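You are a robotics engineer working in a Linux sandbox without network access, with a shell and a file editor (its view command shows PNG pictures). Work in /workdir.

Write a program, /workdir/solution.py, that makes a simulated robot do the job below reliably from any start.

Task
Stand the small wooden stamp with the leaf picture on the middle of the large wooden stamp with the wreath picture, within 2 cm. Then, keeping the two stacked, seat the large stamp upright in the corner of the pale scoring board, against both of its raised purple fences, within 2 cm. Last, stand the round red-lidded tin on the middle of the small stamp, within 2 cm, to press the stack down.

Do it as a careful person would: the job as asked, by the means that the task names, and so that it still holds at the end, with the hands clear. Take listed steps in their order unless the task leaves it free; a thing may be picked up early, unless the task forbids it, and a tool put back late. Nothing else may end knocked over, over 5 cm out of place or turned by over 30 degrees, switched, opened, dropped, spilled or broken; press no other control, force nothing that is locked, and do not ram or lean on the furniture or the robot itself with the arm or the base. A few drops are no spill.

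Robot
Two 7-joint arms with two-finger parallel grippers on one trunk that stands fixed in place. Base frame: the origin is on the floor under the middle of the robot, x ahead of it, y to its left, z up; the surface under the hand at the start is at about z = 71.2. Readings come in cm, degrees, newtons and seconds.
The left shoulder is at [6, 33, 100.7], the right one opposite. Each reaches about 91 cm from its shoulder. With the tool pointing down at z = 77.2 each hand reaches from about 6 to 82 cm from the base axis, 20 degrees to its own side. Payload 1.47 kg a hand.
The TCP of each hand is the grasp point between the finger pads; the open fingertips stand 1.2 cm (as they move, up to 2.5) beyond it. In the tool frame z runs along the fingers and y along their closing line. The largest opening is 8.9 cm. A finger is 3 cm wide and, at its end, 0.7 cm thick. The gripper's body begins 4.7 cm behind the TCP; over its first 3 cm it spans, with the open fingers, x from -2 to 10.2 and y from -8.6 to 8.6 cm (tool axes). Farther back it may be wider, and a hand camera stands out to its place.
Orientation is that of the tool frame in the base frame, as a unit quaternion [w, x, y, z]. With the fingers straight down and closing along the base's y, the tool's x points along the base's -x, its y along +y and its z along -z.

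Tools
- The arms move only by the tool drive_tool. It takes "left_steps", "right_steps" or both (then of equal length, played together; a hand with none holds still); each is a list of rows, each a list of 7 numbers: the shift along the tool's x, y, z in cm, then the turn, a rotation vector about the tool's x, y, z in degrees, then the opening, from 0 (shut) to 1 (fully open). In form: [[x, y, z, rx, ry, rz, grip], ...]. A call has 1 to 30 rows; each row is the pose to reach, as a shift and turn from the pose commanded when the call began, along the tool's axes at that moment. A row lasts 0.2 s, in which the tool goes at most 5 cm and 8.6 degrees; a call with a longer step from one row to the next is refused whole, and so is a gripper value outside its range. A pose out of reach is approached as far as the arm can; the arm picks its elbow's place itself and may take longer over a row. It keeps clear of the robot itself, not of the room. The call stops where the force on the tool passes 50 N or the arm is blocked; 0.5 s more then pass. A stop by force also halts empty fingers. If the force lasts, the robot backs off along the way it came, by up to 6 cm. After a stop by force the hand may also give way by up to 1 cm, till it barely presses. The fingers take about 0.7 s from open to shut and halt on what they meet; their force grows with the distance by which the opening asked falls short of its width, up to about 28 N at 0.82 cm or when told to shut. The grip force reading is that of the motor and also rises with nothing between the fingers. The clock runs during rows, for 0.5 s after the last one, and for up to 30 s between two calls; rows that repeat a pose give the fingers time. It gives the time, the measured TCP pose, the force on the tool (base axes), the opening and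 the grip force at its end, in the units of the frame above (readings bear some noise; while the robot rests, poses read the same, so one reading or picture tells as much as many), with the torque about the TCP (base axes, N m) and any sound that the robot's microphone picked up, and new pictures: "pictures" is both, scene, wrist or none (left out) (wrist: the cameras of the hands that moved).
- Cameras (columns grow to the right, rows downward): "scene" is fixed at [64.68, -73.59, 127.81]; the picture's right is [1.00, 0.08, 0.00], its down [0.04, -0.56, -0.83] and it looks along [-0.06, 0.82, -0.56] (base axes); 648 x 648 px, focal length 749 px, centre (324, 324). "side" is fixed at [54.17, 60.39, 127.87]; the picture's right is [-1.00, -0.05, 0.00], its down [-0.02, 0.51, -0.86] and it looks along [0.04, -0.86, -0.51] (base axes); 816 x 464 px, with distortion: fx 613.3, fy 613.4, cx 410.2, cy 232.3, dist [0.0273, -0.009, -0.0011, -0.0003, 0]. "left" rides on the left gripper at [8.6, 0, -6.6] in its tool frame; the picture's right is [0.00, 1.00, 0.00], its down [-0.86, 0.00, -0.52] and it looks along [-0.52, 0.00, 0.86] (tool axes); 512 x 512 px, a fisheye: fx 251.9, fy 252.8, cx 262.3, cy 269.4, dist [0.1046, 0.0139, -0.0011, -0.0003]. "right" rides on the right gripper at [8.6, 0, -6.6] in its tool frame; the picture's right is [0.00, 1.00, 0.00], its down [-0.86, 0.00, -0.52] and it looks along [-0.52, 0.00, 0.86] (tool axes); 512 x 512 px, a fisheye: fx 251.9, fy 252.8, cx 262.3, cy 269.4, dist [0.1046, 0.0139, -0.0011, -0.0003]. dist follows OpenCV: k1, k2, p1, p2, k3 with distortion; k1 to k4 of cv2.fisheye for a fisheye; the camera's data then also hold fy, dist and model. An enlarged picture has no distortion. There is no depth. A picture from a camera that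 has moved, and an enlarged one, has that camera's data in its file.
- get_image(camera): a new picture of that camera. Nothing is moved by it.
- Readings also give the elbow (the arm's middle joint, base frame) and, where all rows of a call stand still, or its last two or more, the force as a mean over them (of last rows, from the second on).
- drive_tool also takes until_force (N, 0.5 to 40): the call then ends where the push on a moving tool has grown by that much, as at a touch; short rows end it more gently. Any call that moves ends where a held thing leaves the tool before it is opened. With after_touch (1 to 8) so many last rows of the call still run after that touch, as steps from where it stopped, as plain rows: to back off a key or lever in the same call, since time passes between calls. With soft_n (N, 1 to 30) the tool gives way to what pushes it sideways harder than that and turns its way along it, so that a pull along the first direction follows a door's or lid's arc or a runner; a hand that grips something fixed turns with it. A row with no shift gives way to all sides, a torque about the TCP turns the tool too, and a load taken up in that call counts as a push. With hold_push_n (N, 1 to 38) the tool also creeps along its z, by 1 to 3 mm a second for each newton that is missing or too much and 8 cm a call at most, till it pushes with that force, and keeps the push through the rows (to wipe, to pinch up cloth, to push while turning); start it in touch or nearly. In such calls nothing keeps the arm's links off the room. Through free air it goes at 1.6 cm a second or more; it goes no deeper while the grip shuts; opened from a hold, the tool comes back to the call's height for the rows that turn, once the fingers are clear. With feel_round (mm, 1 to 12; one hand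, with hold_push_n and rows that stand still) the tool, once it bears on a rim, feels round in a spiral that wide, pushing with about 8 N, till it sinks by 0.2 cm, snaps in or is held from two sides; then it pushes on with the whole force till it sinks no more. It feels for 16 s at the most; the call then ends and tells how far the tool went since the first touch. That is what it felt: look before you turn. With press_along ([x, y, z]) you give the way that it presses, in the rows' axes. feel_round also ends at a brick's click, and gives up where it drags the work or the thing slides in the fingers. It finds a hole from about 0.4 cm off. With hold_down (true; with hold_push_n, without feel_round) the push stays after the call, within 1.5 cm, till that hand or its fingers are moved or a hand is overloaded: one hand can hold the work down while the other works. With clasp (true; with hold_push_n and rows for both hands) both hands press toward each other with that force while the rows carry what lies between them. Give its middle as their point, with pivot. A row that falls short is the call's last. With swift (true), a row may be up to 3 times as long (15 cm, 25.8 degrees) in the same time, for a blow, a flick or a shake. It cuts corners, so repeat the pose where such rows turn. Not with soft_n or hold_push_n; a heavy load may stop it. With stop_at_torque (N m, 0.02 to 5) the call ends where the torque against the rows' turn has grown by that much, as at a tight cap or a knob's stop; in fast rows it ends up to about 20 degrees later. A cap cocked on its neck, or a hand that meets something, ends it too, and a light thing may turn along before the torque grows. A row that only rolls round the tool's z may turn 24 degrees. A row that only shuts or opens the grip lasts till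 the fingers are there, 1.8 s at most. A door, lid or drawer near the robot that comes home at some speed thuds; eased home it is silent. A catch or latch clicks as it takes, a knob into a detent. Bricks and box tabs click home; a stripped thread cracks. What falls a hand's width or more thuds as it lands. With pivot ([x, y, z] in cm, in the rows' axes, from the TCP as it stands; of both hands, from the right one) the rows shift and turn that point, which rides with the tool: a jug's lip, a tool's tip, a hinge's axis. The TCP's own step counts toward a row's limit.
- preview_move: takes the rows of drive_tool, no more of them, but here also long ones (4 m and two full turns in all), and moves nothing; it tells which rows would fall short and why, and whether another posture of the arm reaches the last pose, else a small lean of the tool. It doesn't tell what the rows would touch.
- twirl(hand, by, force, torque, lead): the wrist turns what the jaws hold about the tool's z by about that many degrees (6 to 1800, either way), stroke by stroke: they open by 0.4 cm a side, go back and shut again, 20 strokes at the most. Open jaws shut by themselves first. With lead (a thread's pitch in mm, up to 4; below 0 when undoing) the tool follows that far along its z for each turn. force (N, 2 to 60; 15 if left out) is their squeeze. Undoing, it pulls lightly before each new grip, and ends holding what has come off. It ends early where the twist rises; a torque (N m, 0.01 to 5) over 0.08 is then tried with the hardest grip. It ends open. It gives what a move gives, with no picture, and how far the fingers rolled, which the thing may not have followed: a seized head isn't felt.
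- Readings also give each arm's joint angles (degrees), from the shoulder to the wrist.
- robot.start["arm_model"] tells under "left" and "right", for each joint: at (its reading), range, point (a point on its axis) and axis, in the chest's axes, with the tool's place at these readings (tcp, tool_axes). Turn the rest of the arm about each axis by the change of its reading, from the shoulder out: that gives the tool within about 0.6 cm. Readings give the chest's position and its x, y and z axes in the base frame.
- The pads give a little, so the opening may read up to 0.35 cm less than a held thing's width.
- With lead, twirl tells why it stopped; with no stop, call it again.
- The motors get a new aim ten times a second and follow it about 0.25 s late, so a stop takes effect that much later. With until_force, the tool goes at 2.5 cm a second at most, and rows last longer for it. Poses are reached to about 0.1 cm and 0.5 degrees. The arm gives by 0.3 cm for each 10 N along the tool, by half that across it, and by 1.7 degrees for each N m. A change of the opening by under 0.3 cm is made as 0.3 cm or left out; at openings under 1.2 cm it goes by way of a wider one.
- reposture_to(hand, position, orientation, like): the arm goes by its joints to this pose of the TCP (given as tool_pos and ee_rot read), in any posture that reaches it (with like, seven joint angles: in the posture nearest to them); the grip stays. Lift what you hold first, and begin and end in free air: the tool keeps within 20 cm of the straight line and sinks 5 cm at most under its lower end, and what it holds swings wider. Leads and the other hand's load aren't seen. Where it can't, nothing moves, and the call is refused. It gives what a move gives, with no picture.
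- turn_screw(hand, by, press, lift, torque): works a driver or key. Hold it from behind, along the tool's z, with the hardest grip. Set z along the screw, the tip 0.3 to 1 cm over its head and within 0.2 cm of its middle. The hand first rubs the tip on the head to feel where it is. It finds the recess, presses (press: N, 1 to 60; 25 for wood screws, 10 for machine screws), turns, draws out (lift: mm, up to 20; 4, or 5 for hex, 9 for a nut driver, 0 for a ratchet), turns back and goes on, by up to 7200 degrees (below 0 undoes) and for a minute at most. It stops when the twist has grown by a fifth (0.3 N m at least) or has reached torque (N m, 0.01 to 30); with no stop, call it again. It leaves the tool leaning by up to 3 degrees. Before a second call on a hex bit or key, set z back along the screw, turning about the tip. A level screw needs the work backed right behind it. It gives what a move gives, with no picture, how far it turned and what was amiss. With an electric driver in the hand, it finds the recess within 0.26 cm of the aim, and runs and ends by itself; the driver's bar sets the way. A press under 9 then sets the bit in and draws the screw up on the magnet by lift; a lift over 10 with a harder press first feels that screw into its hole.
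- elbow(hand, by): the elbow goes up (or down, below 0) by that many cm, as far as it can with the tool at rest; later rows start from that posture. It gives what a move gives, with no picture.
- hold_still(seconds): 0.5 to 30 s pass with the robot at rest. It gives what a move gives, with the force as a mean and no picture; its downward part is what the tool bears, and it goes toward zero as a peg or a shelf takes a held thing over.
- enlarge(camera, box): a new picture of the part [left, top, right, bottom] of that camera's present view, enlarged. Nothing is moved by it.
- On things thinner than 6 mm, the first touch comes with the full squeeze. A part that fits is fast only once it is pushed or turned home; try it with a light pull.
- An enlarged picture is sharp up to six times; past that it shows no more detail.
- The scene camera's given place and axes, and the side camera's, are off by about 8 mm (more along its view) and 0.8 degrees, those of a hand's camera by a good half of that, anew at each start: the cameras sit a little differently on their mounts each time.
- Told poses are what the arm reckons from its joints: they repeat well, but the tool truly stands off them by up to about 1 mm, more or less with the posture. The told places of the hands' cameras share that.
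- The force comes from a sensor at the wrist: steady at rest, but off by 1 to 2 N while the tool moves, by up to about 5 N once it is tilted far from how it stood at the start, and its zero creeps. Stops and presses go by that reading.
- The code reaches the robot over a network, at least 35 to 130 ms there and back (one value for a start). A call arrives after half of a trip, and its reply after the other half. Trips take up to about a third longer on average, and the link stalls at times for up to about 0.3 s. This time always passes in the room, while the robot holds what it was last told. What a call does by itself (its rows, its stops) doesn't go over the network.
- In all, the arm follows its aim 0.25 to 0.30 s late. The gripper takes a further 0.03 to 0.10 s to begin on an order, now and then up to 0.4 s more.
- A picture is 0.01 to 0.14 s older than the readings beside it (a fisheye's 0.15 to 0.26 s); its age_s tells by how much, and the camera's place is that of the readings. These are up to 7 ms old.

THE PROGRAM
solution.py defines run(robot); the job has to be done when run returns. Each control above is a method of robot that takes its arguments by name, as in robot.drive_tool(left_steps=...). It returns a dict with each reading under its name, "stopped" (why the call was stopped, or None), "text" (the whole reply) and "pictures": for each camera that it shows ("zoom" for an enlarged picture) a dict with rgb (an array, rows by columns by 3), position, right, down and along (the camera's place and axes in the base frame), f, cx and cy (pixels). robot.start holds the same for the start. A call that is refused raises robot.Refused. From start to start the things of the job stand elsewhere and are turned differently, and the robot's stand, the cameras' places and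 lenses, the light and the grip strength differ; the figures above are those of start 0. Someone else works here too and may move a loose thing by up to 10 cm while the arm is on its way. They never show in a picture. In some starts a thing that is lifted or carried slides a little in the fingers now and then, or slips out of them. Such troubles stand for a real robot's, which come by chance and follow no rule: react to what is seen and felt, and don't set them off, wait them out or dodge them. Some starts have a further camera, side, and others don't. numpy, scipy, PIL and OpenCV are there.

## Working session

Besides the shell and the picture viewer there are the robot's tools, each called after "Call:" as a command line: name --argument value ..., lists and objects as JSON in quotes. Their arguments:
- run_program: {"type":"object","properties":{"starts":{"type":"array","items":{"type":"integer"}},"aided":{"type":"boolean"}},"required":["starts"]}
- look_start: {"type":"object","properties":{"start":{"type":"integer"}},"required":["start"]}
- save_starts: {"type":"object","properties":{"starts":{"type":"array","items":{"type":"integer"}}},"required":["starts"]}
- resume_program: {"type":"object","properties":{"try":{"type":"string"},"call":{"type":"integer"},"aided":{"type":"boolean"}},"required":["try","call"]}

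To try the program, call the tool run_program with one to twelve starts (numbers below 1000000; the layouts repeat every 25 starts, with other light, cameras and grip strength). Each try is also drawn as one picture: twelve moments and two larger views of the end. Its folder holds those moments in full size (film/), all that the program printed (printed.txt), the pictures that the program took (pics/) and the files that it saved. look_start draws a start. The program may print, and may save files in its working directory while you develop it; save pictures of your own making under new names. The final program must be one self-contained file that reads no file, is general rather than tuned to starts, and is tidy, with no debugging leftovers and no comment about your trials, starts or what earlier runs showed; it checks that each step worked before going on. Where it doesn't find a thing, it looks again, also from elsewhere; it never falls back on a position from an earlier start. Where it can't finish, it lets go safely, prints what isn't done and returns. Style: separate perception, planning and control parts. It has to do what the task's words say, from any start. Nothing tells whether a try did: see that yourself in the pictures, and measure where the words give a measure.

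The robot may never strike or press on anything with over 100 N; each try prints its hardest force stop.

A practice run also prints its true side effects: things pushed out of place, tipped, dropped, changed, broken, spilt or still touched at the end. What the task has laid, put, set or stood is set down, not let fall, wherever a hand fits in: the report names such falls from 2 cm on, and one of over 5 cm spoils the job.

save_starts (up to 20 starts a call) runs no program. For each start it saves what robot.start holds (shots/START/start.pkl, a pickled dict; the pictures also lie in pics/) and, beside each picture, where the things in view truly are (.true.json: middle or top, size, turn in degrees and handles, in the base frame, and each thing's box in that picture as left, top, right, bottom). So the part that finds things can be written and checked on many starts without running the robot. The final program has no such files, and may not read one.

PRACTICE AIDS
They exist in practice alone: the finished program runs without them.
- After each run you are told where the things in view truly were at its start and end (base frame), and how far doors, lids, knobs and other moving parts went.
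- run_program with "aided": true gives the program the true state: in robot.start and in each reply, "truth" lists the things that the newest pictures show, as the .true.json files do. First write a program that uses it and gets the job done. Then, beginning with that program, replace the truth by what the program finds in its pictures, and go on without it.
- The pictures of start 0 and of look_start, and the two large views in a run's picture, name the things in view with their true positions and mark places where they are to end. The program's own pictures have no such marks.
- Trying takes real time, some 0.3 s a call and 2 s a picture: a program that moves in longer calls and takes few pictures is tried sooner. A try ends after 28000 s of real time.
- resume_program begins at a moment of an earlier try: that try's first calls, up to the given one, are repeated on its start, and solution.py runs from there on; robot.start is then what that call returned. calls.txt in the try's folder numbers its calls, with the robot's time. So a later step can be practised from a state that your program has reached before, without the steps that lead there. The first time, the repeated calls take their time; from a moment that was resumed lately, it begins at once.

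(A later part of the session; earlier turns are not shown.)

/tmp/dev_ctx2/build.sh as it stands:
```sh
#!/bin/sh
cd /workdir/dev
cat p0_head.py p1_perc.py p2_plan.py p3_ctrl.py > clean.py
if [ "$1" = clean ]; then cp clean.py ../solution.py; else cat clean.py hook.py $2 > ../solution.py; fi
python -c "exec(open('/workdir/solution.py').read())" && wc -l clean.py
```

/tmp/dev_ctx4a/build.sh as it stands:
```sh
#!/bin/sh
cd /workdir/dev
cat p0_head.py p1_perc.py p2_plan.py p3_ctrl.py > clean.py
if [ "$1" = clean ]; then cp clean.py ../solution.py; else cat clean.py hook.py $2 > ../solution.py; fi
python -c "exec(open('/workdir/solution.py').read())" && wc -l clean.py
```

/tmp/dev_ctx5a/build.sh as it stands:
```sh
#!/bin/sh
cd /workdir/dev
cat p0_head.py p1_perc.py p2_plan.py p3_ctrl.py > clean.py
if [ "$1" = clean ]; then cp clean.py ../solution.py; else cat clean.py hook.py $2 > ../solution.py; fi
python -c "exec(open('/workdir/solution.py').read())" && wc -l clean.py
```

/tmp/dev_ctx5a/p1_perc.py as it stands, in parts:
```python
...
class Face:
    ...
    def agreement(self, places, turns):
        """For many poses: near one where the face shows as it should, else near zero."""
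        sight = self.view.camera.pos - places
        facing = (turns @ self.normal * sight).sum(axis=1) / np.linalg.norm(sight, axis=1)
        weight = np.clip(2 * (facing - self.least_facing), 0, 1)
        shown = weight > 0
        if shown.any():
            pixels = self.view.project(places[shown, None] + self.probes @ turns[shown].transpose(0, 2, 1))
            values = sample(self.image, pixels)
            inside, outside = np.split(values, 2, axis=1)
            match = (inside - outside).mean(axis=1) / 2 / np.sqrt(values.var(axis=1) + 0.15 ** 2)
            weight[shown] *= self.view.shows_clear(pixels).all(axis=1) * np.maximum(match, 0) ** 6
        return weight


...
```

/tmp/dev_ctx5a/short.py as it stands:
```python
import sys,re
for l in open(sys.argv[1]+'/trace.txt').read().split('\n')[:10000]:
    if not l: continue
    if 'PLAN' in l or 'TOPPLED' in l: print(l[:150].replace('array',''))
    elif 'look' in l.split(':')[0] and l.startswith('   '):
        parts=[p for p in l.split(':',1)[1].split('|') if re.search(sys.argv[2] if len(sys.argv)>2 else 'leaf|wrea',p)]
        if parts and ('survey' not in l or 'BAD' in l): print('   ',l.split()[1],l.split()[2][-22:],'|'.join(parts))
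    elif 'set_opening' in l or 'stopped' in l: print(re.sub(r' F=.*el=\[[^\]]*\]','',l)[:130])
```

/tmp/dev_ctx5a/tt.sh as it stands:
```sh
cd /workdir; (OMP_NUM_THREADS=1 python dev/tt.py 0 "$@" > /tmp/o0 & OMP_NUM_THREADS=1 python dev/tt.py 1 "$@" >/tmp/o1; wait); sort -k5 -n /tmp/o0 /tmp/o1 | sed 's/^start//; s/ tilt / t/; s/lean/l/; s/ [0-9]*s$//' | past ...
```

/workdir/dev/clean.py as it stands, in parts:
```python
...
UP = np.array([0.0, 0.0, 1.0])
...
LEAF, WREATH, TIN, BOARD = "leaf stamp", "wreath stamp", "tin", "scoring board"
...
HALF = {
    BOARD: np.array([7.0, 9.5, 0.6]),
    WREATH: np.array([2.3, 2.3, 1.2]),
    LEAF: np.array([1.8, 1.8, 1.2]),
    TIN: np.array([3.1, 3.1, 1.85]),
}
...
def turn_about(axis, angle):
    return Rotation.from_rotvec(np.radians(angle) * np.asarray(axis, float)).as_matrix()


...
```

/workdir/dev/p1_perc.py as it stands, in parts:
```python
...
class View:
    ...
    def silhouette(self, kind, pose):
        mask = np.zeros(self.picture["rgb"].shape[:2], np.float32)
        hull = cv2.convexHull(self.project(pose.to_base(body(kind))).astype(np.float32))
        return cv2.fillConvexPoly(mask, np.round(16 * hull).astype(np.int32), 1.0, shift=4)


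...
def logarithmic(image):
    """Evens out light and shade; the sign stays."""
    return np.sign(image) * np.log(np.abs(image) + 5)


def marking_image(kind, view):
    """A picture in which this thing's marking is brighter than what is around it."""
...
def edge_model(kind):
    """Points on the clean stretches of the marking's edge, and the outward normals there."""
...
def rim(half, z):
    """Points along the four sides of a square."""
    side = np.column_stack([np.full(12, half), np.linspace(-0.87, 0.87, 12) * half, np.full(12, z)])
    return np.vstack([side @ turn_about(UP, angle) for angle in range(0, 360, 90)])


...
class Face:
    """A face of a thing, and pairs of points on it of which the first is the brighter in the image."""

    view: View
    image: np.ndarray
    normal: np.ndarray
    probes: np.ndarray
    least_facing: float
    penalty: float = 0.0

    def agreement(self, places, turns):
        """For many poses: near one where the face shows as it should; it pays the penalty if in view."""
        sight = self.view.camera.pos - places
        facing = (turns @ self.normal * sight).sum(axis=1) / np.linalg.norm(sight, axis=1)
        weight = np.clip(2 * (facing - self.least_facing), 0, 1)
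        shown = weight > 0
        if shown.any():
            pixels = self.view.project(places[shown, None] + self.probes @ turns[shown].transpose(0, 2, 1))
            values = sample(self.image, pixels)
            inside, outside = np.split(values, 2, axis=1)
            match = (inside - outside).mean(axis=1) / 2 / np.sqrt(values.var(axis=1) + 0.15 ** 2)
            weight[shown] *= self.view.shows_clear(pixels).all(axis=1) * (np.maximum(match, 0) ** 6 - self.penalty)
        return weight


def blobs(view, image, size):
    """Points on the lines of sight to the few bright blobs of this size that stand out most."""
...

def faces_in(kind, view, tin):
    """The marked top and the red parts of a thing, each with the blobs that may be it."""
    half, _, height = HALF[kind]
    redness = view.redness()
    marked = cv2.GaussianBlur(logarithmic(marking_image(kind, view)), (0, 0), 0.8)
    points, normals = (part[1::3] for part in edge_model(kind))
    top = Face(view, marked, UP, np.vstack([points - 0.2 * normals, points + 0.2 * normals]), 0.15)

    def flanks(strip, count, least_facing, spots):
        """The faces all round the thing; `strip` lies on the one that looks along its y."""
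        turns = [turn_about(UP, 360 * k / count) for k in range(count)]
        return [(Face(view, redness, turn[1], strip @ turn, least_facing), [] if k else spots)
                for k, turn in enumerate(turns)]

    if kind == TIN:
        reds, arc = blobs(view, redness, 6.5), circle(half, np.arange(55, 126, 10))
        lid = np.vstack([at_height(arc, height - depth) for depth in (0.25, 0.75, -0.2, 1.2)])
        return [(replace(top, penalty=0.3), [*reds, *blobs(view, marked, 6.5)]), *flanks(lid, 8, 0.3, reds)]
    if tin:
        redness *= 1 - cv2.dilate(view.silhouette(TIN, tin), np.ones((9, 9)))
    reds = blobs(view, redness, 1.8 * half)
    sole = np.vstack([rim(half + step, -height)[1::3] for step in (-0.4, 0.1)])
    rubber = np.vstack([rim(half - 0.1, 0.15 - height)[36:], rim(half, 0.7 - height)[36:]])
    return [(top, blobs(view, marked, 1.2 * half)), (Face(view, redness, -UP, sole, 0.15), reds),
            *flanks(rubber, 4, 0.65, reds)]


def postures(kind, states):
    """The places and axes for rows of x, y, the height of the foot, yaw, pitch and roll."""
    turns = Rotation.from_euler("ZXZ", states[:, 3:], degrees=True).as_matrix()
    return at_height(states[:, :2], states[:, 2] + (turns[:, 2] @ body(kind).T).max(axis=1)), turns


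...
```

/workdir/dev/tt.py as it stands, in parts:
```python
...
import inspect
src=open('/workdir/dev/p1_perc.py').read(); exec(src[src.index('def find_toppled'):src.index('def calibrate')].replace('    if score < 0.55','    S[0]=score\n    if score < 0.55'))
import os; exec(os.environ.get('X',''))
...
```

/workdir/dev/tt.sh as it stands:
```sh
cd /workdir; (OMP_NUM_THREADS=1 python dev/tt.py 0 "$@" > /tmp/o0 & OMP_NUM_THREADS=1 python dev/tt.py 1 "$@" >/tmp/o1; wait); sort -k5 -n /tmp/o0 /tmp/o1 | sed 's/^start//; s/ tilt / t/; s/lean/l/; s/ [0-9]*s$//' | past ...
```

```bash
cd /workdir/dev; python - <<'EOF'
p=open('p1_perc.py').read()
p=p.replace('''    penalty: float = 0.0
''','')
p=p.replace('''"""For many poses: near one where the face shows as it should; it pays the penalty if in view."""''','''"""For many poses: near one where the face shows as it should, else near zero."""''')
p=p.replace("* (np.maximum(match, 0) ** 6 - self.penalty)","* np.maximum(match, 0) ** 6")
a=p.index('def faces_in('); b=p.index('def postures(')
p=p[:a]+'''def faces_in(kind, view, tin):
    """The marked top and a stamp's red rubber sole and flanks, each with blobs that may be it."""
    half, _, height = HALF[kind]
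    redness = view.redness()
    marked = cv2.GaussianBlur(logarithmic(marking_image(kind, view)), (0, 0), 0.8)
    points, normals = (part[1::3] for part in edge_model(kind))
    top = Face(view, marked, UP, np.vstack([points - 0.2 * normals, points + 0.2 * normals]), 0.15)
    if kind == TIN:
        return [(top, [*blobs(view, redness, 6.5), *blobs(view, marked, 6.5)])]
    if tin:
        redness *= 1 - cv2.dilate(view.silhouette(TIN, tin), np.ones((9, 9)))
    reds = blobs(view, redness, 1.8 * half)
    sole = np.vstack([rim(half + step, -height)[1::3] for step in (-0.4, 0.1)])
    flank = np.vstack([rim(half - 0.1, 0.15 - height)[-12:], rim(half, 0.7 - height)[-12:]])
    turns = [turn_about(UP, angle) for angle in range(0, 360, 90)]
    flanks = [Face(view, redness, turn[1], flank @ turn, 0.65) for turn in turns]
    return [(top, blobs(view, marked, 1.2 * half)), (Face(view, redness, -UP, sole, 0.15), reds),
            *zip(flanks, (reds, [], [], []))]


'''+p[b:]
open('p1_perc.py','w').write(p)
EOF
sh tt.sh $(cat /tmp/tins) 16_25:76 15_25:170 16_7:142 16_7:77; cd ..; python dev/short.py runs/016_start25 | grep -v "^    [0-9]* \(pick\|>pick\)" | cut -c1-170 | head -70
```

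```text
16_25:447 7 tin t0 s=2.84 e=0.04 l=1 y=	15_33:234 7 tin t33 s=0.78 e=0.75 l=33 y= BAD
15_33:249 5 tin t33 s=1.27 e=0.25 l=35 y=	15_33:273 7 tin t33 s=1.82 e=0.12 l=33 y=
15_33:288 5 tin t33 s=1.35 e=0.31 l=34 y=	15_33:312 7 tin t33 s=1.74 e=0.15 l=33 y=
16_25:76 7 wrea t63 s=1.48 e=0.52 l=78 y= BAD	15_25:170 5 leaf t90 s=1.06 e=0.15 l=93 y=
16_7:142 7 leaf t90 s=1.76 e=0.11 l=91 y=	16_33:280 7 tin t180 NONE 0.14
16_33:295 5 tin t180 NONE 0.12	16_33:322 7 tin t180 NONE 0.13
16_33:337 5 tin t180 NONE 0.06	16_33:364 7 tin t180 NONE 0.14
16_7:77 7 leaf t180 s=2.02 e=0.24 l=178 y=	
   PLAN leaf right 30>30 h 49>39 to [56.2, -4.4, 77.2]
24 pick_up>set_opening t=41.3 r p=[56.01, 5.41, 74.81] o=3.61 g=18.2 
    26 _goal>check_load>look:  wrea [56.6, -4.1, 72.4] e=[-0.1, -0.1, 0.0] y=0 | leaf [50.5, -9.1, 73.5] e=[-0.1, -0.0, 0.0] y=0
    28 _goal>check_load>look:  leaf [56.7, -4.0, 77.0] e=[0.1, 0.1, 0.1] y=-0 tilt4
30 set_down>feel t=55.7 r p=[56.12, -4.49, 78.51] o=3.61 g=17.8 stopped in row 20 (right hand): the force on the tool changed by a
31 let_go>set_opening t=57.2 r p=[56.12, -4.49, 78.51] o=5.4 g=0.0 
    35 ws_from>pictures_from:  wrea [56.6, -4.0, 72.4] e=[-0.1, -0.0, 0.0] y=-0 | leaf [56.4, -4.2, 74.8] e=[-0.1, -0.0, 0.0] y=-0
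   PLAN wreath right 55>55 h 39>0 to [84.6, 0.6, 75.7]
42 pick_up>set_opening t=72.3 r p=[56.09, -4.51, 74.5] o=4.6 g=17.6 
44 _dropping>set_opening t=78.1 r p=[73.48, -5.46, 77.86] o=5.32 g=0.2 
45 free_hand>let_go>set_opening t=79.5 r p=[73.48, -5.46, 77.86] o=7.11 g=0.0 
    52 ws_from>pictures_from:  leaf [56.5, -10.0, 72.4] e=[-0.1, 0.0, 0.0] y=0 
    55 ws_from>pictures_from:  leaf [56.5, -10.0, 72.4] e=[-0.1, 0.0, 0.0] y=0 
   TOPPLED 76 7 wreath stamp ([73.1, -5.9, 73.1], -83, 78) truth (([72.9, -5.9, 73.6]), -174.0, 63)
   PLAN wreath right 60>-20 h 7>14 to [63.6, -18.9, 74.6]
81 put_aside>pick_up>set_opening t=124.4 r p=[71.15, -6.16, 74.09] o=4.6 g=17.7 
85 put_aside>leave_on_free_spot>set_down>feel t=138.2 r p=[63.49, -18.89, 74.81] o=4.6 g=18.0 stopped in row 21 (right hand): the 
86 put_aside>let_go>set_opening t=139.9 r p=[63.49, -18.89, 74.81] o=6.38 g=0.1 
    93 ws_from>pictures_from:  wrea [62.6, -19.1, 72.4] e=[-0.1, 0.0, 0.0] y=-0 | leaf [56.5, -10.0, 72.4] e=[-0.1, 0.0, 0.0] y=0 
   PLAN leaf right 30>30 h 15>14 to [62.0, -19.2, 77.2]
100 pick_up>set_opening t=160.4 r p=[55.97, -10.22, 74.75] o=3.61 g=17.5 
    102 _goal>check_load>look:  wrea [62.6, -19.1, 72.4] e=[-0.1, 0.0, 0.0] y=-0 | leaf [54.7, -21.0, 74.6] e=[-0.2, -0.1, -0.1] y=-0
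    104 _goal>check_load>look:  leaf [62.5, -19.2, 77.1] e=[-0.2, -0.1, -0.0] y=-0 
106 set_down>feel t=175.6 r p=[62.02, -19.28, 77.17] o=3.61 g=18.4 stopped in row 22 (right hand): the force on the tool changed b
107 let_go>set_opening t=177.1 r p=[62.03, -19.28, 77.17] o=5.4 g=0.0 
    111 ws_from>pictures_from:  wrea [62.6, -19.1, 72.4] e=[-0.1, 0.0, 0.0] y=-0 | leaf [62.6, -19.1, 74.8] e=[-0.1, -0.0, 0.0] y=-0 
   PLAN wreath right 55>55 h 14>-0 to [84.6, 0.6, 75.7]
118 pick_up>set_opening t=194.3 r p=[61.92, -19.25, 74.51] o=4.6 g=18.3 
120 _dropping>set_opening t=200.2 r p=[72.65, -4.54, 77.9] o=5.32 g=0.1 
121 free_hand>let_go>set_opening t=201.7 r p=[72.65, -4.54, 77.9] o=7.11 g=0.0 
    128 ws_from>pictures_from:  wrea [72.7, -4.7, 72.4] e=[-0.5, -0.1, -0.7] y=0 tilt21 BAD 
   TOPPLED 149 7 leaf stamp ([66.6, -6.9, 72.6], -72, 91) truth (([66.6, -7. , 73. ]), 107.0, 90)
   TOPPLED 174 7 leaf stamp ([66.5, -6.9, 73.0], -74, 90) truth (([66.6, -7. , 73. ]), 107.0, 90)
   PLAN leaf right 60>-25 h 16>24 to [60.3, -8.4, 74.8]
179 put_aside>pick_up>set_opening t=280.9 r p=[64.56, -7.42, 74.54] o=3.61 g=17.8 
180 put_aside>leave_on_free_spot>carry>move t=284.1 r p=[62.89, -7.69, 78.32] o=2.7 g=0.1 stopped in row 14 (right hand): the held
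181 free_hand>let_go>set_opening t=285.8 r p=[62.88, -7.69, 78.33] o=5.4 g=0.2 
    188 ws_from>pictures_from:  wrea [72.4, -4.8, 73.8] e=[-0.8, -0.2, 0.7] y=1 tilt21 BAD 
   TOPPLED 213 7 leaf stamp ([63.7, -7.8, 73.1], -66, 93) truth (([63.7, -7.8, 73. ]), 114.0, 90)
   PLAN leaf right 60>-25 h 24>25 to [58.2, -8.4, 74.8]
217 put_aside>pick_up>feel t=333.6 r p=[61.85, -8.68, 75.66] o=5.4 g=0.0 stopped in row 13 (right hand): the force on the tool cha
    224 ws_from>pictures_from:  wrea [72.3, -4.9, 73.8] e=[-0.9, -0.3, 0.7] y=1 tilt21 BAD 
   TOPPLED 249 7 leaf stamp ([58.2, -6.8, 73.1], -62, 93) truth (([58.3, -6.7, 73. ]), 118.0, 90)
   TOPPLED 274 7 leaf stamp ([58.3, -6.7, 72.8], -62, 91) truth (([58.3, -6.7, 73. ]), 118.0, 90)
   PLAN leaf right 60>-25 h 28>28 to [56.2, -6.4, 74.8]
279 put_aside>pick_up>set_opening t=416.4 r p=[56.39, -7.7, 74.32] o=3.61 g=18.2 
283 put_aside>leave_on_free_spot>set_down>feel t=430.6 r p=[56.22, -6.42, 74.84] o=3.61 g=17.9 stopped in row 23 (right hand): the
284 put_aside>let_go>set_opening t=432.1 r p=[56.22, -6.42, 74.84] o=5.4 g=0.1 
    291 ws_from>pictures_from:  leaf [55.3, -6.9, 72.4] e=[-0.0, 0.0, 0.0] y=0
    294 ws_from>pictures_from:  wrea [72.6, -4.7, 72.4] e=[-0.6, -0.1, -0.7] y=0 tilt21 BAD | leaf [55.3, -6.9, 72.4] e=[-0.0, 0.0, 0.0] y=0 
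   TOPPLED 315 7 wreath stamp ([73.2, -4.6, 73.0], -89, 22) truth (([73.2, -4.6, 73.1]), -178.0, 21)
   PLAN wreath right 30>10 h 1>18 to [63.2, -14.9, 74.5]
320 put_aside>pick_up>set_opening t=479.9 r p=[72.7, -4.67, 74.94] o=4.64 g=18.4 
323 put_aside>leave_on_free_spot>set_down>feel t=489.8 r p=[63.19, -14.87, 74.35] o=4.6 g=18.0 stopped in row 22 (right hand): the
324 put_aside>let_go>set_opening t=491.5 r p=[63.19, -14.87, 74.35] o=6.38 g=0.0 
    331 ws_from>pictures_from:  wrea [62.9, -14.8, 72.4] e=[-0.1, 0.1, 0.0] y=0 | leaf [55.2, -6.8, 72.4] e=[-0.1, 0.1, 0.0] y=0
   PLAN leaf right 30>30 h 27>17 to [62.4, -15.0, 77.2]
338 pick_up>set_opening t=512.1 r p=[54.78, -7.15, 74.86] o=3.61 g=18.3 
    340 _goal>check_load>look:  wrea [62.9, -14.9, 72.4] e=[-0.1, -0.0, 0.0] y=0 | leaf [55.2, -17.3, 74.5] e=[-0.1, -0.1, -0.1] y=0
341 _dropping>bring_over_goal>carry>move t=518.1 r p=[57.95, -16.42, 79.57] o=2.7 g=0.1 stopped in row 5 (right hand): the held th
342 free_hand>let_go>set_opening t=519.5 r p=[57.94, -16.42, 79.57] o=5.4 g=0.1 
    349 ws_from>pictures_from:  wrea [63.0, -14.9, 72.4] e=[-0.0, 0.0, 0.0] y=0 | leaf [56.5, -16.9, 72.4] e=[-0.0, -0.0, 0.0] y=1 
   TOPPLED 370 7 leaf stamp ([56.5, -16.9, 72.4], -74, 2) truth (([ 56.5, -16.9,  72.4]), 108.0, 0)
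   PLAN leaf right 30>30 h 19>17 to [62.5, -15.0, 77.2]
377 pick_up>set_opening t=564.8 r p=[55.92, -17.06, 74.82] o=3.61 g=17.9 
    379 _goal>check_load>look:  wrea [62.9, -15.0, 72.4] e=[-0.1, -0.1, 0.0] y=0 | leaf [55.2, -17.3, 74.6] e=[-0.1, -0.0, 0.0] y=-0
    381 _goal>check_load>look:  leaf [62.9, -14.9, 77.0] e=[-0.1, -0.0, 0.0] y=-0 
383 set_down>feel t=577.8 r p=[62.48, -15.17, 77.2] o=3.61 g=18.5 stopped in row 23 (right hand): the force on the tool changed by
384 let_go>set_opening t=579.3 r p=[62.49, -15.17, 77.21] o=5.4 g=0.0 
    388 ws_from>pictures_from:  wrea [63.0, -14.9, 72.4] e=[-0.0, 0.0, 0.0] y=0 | leaf [63.0, -15.0, 74.8] e=[-0.1, -0.1, 0.0] y=0 
```

```bash
cd /workdir/dev; ./build.sh clean; awk 'length>104 {print FILENAME":"FNR": "length": "$0}' p?_*.py; python -m pyflakes clean.py 2>&1 | head; python - <<'EOF'
import re,collections
s=open('/workdir/dev/clean.py').read()
c=collections.Counter(re.findall(r'[A-Za-z_]\w*',s))
for n in re.findall(r'(?:def|class) (\w+)',s)+re.findall(r'^([A-Z_]+)\b',s,re.M)+re.findall(r'self\.(\w+) =',s):
    if c[n]<2: print('unused',n)
EOF
```

```text
1376 clean.py
p1_perc.py:11: 107: REFINEMENTS = ((20, 1.5, 0), (12, 0.7, 0), (8, 0.6, 1), (6, 0.6, 1), (4, 0.4, 1), (3, 0.3, 1), (3, 0.2, 1))
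p1_perc.py:42: 105:         return self.shows(pixels) & (np.hypot(x, y) < 0.58) & (y < np.where(np.abs(x) < 0.13, 0.35, 0.1))
p1_perc.py:45: 105:         return np.moveaxis(cv2.GaussianBlur(self.picture["rgb"].astype(np.float32), (0, 0), blur), -1, 0)
p1_perc.py:149: 106:     scores = np.array([cv2.filter2D(plan, -1, template(kind, yaw, cell)[0]) for yaw in SEARCH_YAWS[kind]])
p1_perc.py:235: 108:             return np.r_[seen.errors(nudged(seen.pose, x), view) + x[4], np.multiply(FIRMNESS[kind], drift)]
p1_perc.py:237: 107:         pose = nudged(pose, least_squares(errors, np.zeros(5), loss="soft_l1", f_scale=0.3, max_nfev=25).x)
p1_perc.py:298: 106:         poses = [nudged(pose, np.array([x, y, 0, turn])) for x, y, turn in product(shifts, shifts, turns)]
p1_perc.py:323: 107:             pixels = self.view.project(places[shown, None] + self.probes @ turns[shown].transpose(0, 2, 1))
p1_perc.py:430: 111:     return least_squares(errors, np.zeros(6 + 3 * len(places)), loss="soft_l1", f_scale=0.3, max_nfev=40).x[:6]
p1_perc.py:445: 105:         unlike = cv2.morphologyEx(np.linalg.norm(tint - desk, axis=-1), cv2.MORPH_CLOSE, np.ones((7, 7)))
p1_perc.py:477: 105:         return kind not in self.unsure and self.foot(kind) > self.floor_under(self.poses[kind].pos) + 1.7
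p1_perc.py:487: 111:         for level in self.floor_under(seen.pose.pos) + STAMP_HEIGHT * np.arange(len(SEARCH_LEVELS[seen.kind])):
p1_perc.py:503: 107:                 self.poses[kind] = sighting.pose if kind in carried else self.resting_pose(sighting, known)
p2_plan.py:76: 107:     return TIN if step == WREATH and gap_xy(world.poses[TIN].pos, goal_of(world, step).pos) < 8.5 else None
p2_plan.py:91: 108:         parts = [(cv2.convexHull(part[:, :2].astype(np.float32))[:, 0], part[:, 2].max()) for part in parts]
p2_plan.py:97: 111:             heights = np.maximum(heights, top * cv2.fillPoly(np.zeros(heights.shape), [corners], 1.0, shift=4))
p2_plan.py:136: 105:     """Points that fill the fingers, their links, the palm, its box and the camera, in the tool frame."""
p2_plan.py:156: 105:     """A way to hold a thing: its pose in the tool frame, and the hand's tilt to take and to leave it."""
p2_plan.py:169: 108:         edges, (ahead, _, up), last_up = body(kind) @ turn.T, tool_axes(0, tilt), tool_axes(0, last_tilt)[2]
p2_plan.py:172: 109:         middle -= max(0.0, FINGER_GAP + ((middle + edges) @ last_up).min() - (pad @ last_up).min()) * last_up
p2_plan.py:202: 113:                 + 100 * max(0.0, -relief.headroom(points, wide=False)) + max(0.0, 0.2 - relief.headroom(points)))
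p2_plan.py:247: 111:         cost, last_tilt = min((awry(tool_axes(0, last) @ turn) + abs(last - 30) / 100, last) for last in TILTS)
p2_plan.py:266: 105:             cost, tool = grip.easiest(Pose.level([*spot, DESK_Z + height], bearing(spot - base)), relief)
p3_ctrl.py:55: 109:         places = np.interp(np.linspace(0, marks[-1], int(marks[-1] / pace) + 2)[1:], marks, range(len(path)))
p3_ctrl.py:89: 107:                 hand=self.side, position=[57.0, 15.0 * SIDES[self.side], HIGH_Z], like=next(self.postures),
p3_ctrl.py:94: 106:         self.move([Pose(np.array([42.0, 42.0 * SIDES[self.side], HIGH_Z + 3]), self.pose.rot)], FREE_PACE)
p3_ctrl.py:198: 109:                 if kind != BOARD and kind in world.poses and (kind in world.unsure or may_lean(world, kind)):
p3_ctrl.py:222: 105:         """Looks from all sides, anew if the thing lies off the spot, and tells whether it is toppled."""
p3_ctrl.py:246: 106:         """Looks at the load and its goal, notes how the load sits in the hand, and returns what shows."""
p3_ctrl.py:263: 105:         """Takes the empty hand to the pose, in a posture from which it can go on to the further ones."""
p3_ctrl.py:271: 105:         hand.move(plan_route(hand.pose, tool, hand_shape(FULL_OPENING), Relief(self.world), FREE_MARGIN),
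p3_ctrl.py:277: 106:         route = plan_route(self.hand.pose, tool, grip.shape(), Relief(self.world, grip.kind), grip.margin)
p3_ctrl.py:290: 114:                 self.world.poses[kind] = thing if kind in self.world.toppled else Pose.level(thing.pos, thing.yaw)
p3_ctrl.py:299: 105:         self.travel(take.shifted(6.0 * UP), take, take.shifted(3.0 * UP), leave.shifted(3.0 * UP), leave)
p3_ctrl.py:344: 113:         self.world.settled.update({kind: self.world.poses[kind] for kind in load_of(self.world, self.grip.kind)})
python3.13: No module named pyflakes
unused __matmul__
unused run
```

```bash
cd /workdir/dev; rm -rf /tmp/dev_ctx5b; cp -r /workdir/dev /tmp/dev_ctx5b; awk 'length>100 && length<=104 {print FILENAME":"FNR": "$0}' p?_*.py
```

```text
p0_head.py:141:     edge = np.linspace(corners, np.roll(corners, 1, axis=0), 1 if kind == TIN else 4, endpoint=False)
p1_perc.py:9: FIRMNESS = {BOARD: (100, 0.01, 1), WREATH: (0.3, 0.01, 1), LEAF: (0.3, 0.01, 3), TIN: (0.1, 100, 100)}
p1_perc.py:40:         """Whether the pixels lie in the lens's circle and clear of the open fingers and the palm."""
p1_perc.py:98:         return [np.column_stack([0.645 * across * np.abs(across) ** 0.63 + 0.39 * along, 1.3 * along])]
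p1_perc.py:145:     spots = lattice(*(np.arange(low - HALF[kind][1], high + HALF[kind][1], cell) for low, high in area))
p1_perc.py:182:         slack = 0.45 + (0.08 if self.kind == BOARD else 0.03) * self.view.picture["f"] / self.distance
p1_perc.py:183:         return float((np.abs(errors - np.median(errors)) < slack).sum() / len(edge_model(self.kind)[0]))
p1_perc.py:249:     inner, outer = (view.project(np.array([pose.to_base(rim(half, HALF[WREATH][2])) for pose in poses]))
p1_perc.py:272:         wood = sample(seen.view.yellowness(), seen.view.project(seen.pose.to_base(face))[None]) > 0.05
p1_perc.py:308:     """A face of a thing, and pairs of points on it of which the first is the brighter in the image."""
p1_perc.py:334:     spots = at_height(lattice(*(np.arange(low, high, cell) for low, high in WORK_AREA)), DESK_Z + 2.4)
p1_perc.py:336:     peaks = cv2.morphologyEx(sample(image, pixels), cv2.MORPH_TOPHAT, np.ones((int(size / cell),) * 2))
p1_perc.py:395:         steps = spread * scatter.normal(size=(400, 6)) * [0.3, 0.3, 0.3 * tip, 8, 10 * tip, 10 * tip]
p1_perc.py:493:         """Takes in a picture and returns the things it shows. Carried ones are sought in the hand."""
p1_perc.py:498:                 heights, area = known.pos[2] - np.arange(0, 2.5, 0.6), known.pos[:2, None] + [-1.5, 1.5]
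p1_perc.py:519:         """Looks for the thing in any posture in several pictures, and tells whether it is toppled."""
p2_plan.py:49:     hidden = {LEAF, WREATH} if world.is_raised(TIN) else {WREATH} if world.is_raised(LEAF) else set()
p2_plan.py:98:         self.heights = {berth: ndimage.maximum_filter(heights, size=2 * berth + 1) for berth in (0, 2)}
p2_plan.py:108:         disc = np.vstack([circle(ring, np.arange(0, 360, 20)) for ring in np.linspace(0, radius, 5)])
p2_plan.py:166:         """The fingers reach down as far as they may, and the part of the pads that bears is centred."""
p2_plan.py:168:         pad = lattice(np.linspace(-1.5, 1.5, 13), [0.0], tip - np.linspace(0, 3.6, 15)).reshape(-1, 3)
p2_plan.py:181:         """How high the load is carried: it still clears things if it slides down to the fingertips."""
p2_plan.py:208:         return cheapest((self.strain(tool, relief) + repeat_cost(tool, tried), tool) for tool in tools)
p2_plan.py:217:     return 3.0 * sum(np.linalg.norm(tool.pos - other.pos) < 1.5 and abs(wrap(tool.yaw - other.yaw)) < 30
p2_plan.py:242:     """The grip that puts a thing aside and turns it toward upright, and the tool poses at both ends."""
p2_plan.py:250:         cost += grip.strain(take, relief) + repeat_cost(take, tried) + OTHER_ARM * (side != side_in_use)
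p2_plan.py:274:     count = int(max(np.linalg.norm(end.pos - start.pos), np.linalg.norm(start.turn_to(end)) / 5)) + 2
p2_plan.py:284:     """The hand with its camera above the spot and so far ahead, or as near to that as it reaches."""
p3_ctrl.py:32:         rows = [[*self.pose.to_local(pose.pos), *self.pose.turn_to(pose), self.opening / FULL_OPENING]
p3_ctrl.py:63:         if gap(self.pose.pos, path[-1].pos) > 0.8 or np.linalg.norm(self.pose.turn_to(path[-1])) > 5:
p3_ctrl.py:170:         hand.mount = calibrate(sorted(filter(None, sightings), key=lambda seen: seen.distance), feet)
p3_ctrl.py:214:             tops = [world.poses[kind].pos + HALF[kind][2] * UP for kind in kinds if kind in world.poses]
p3_ctrl.py:323:             short_of_goal = turn_about(UP, tool.yaw) @ [-8.0, 0.0, DESK_Z + HALF[kind][2] - goal.pos[2]]
p3_ctrl.py:352:             self.hand.feel(eased.shifted(self.world.poses[BOARD].rot @ [1, 1, 0] * (FENCE_ROOM + 0.3)))
p3_ctrl.py:364:             self.hand.set_opening(max(self.grip.width, self.hand.reading["opening"]) + 2 * FINGER_ROOM)
```

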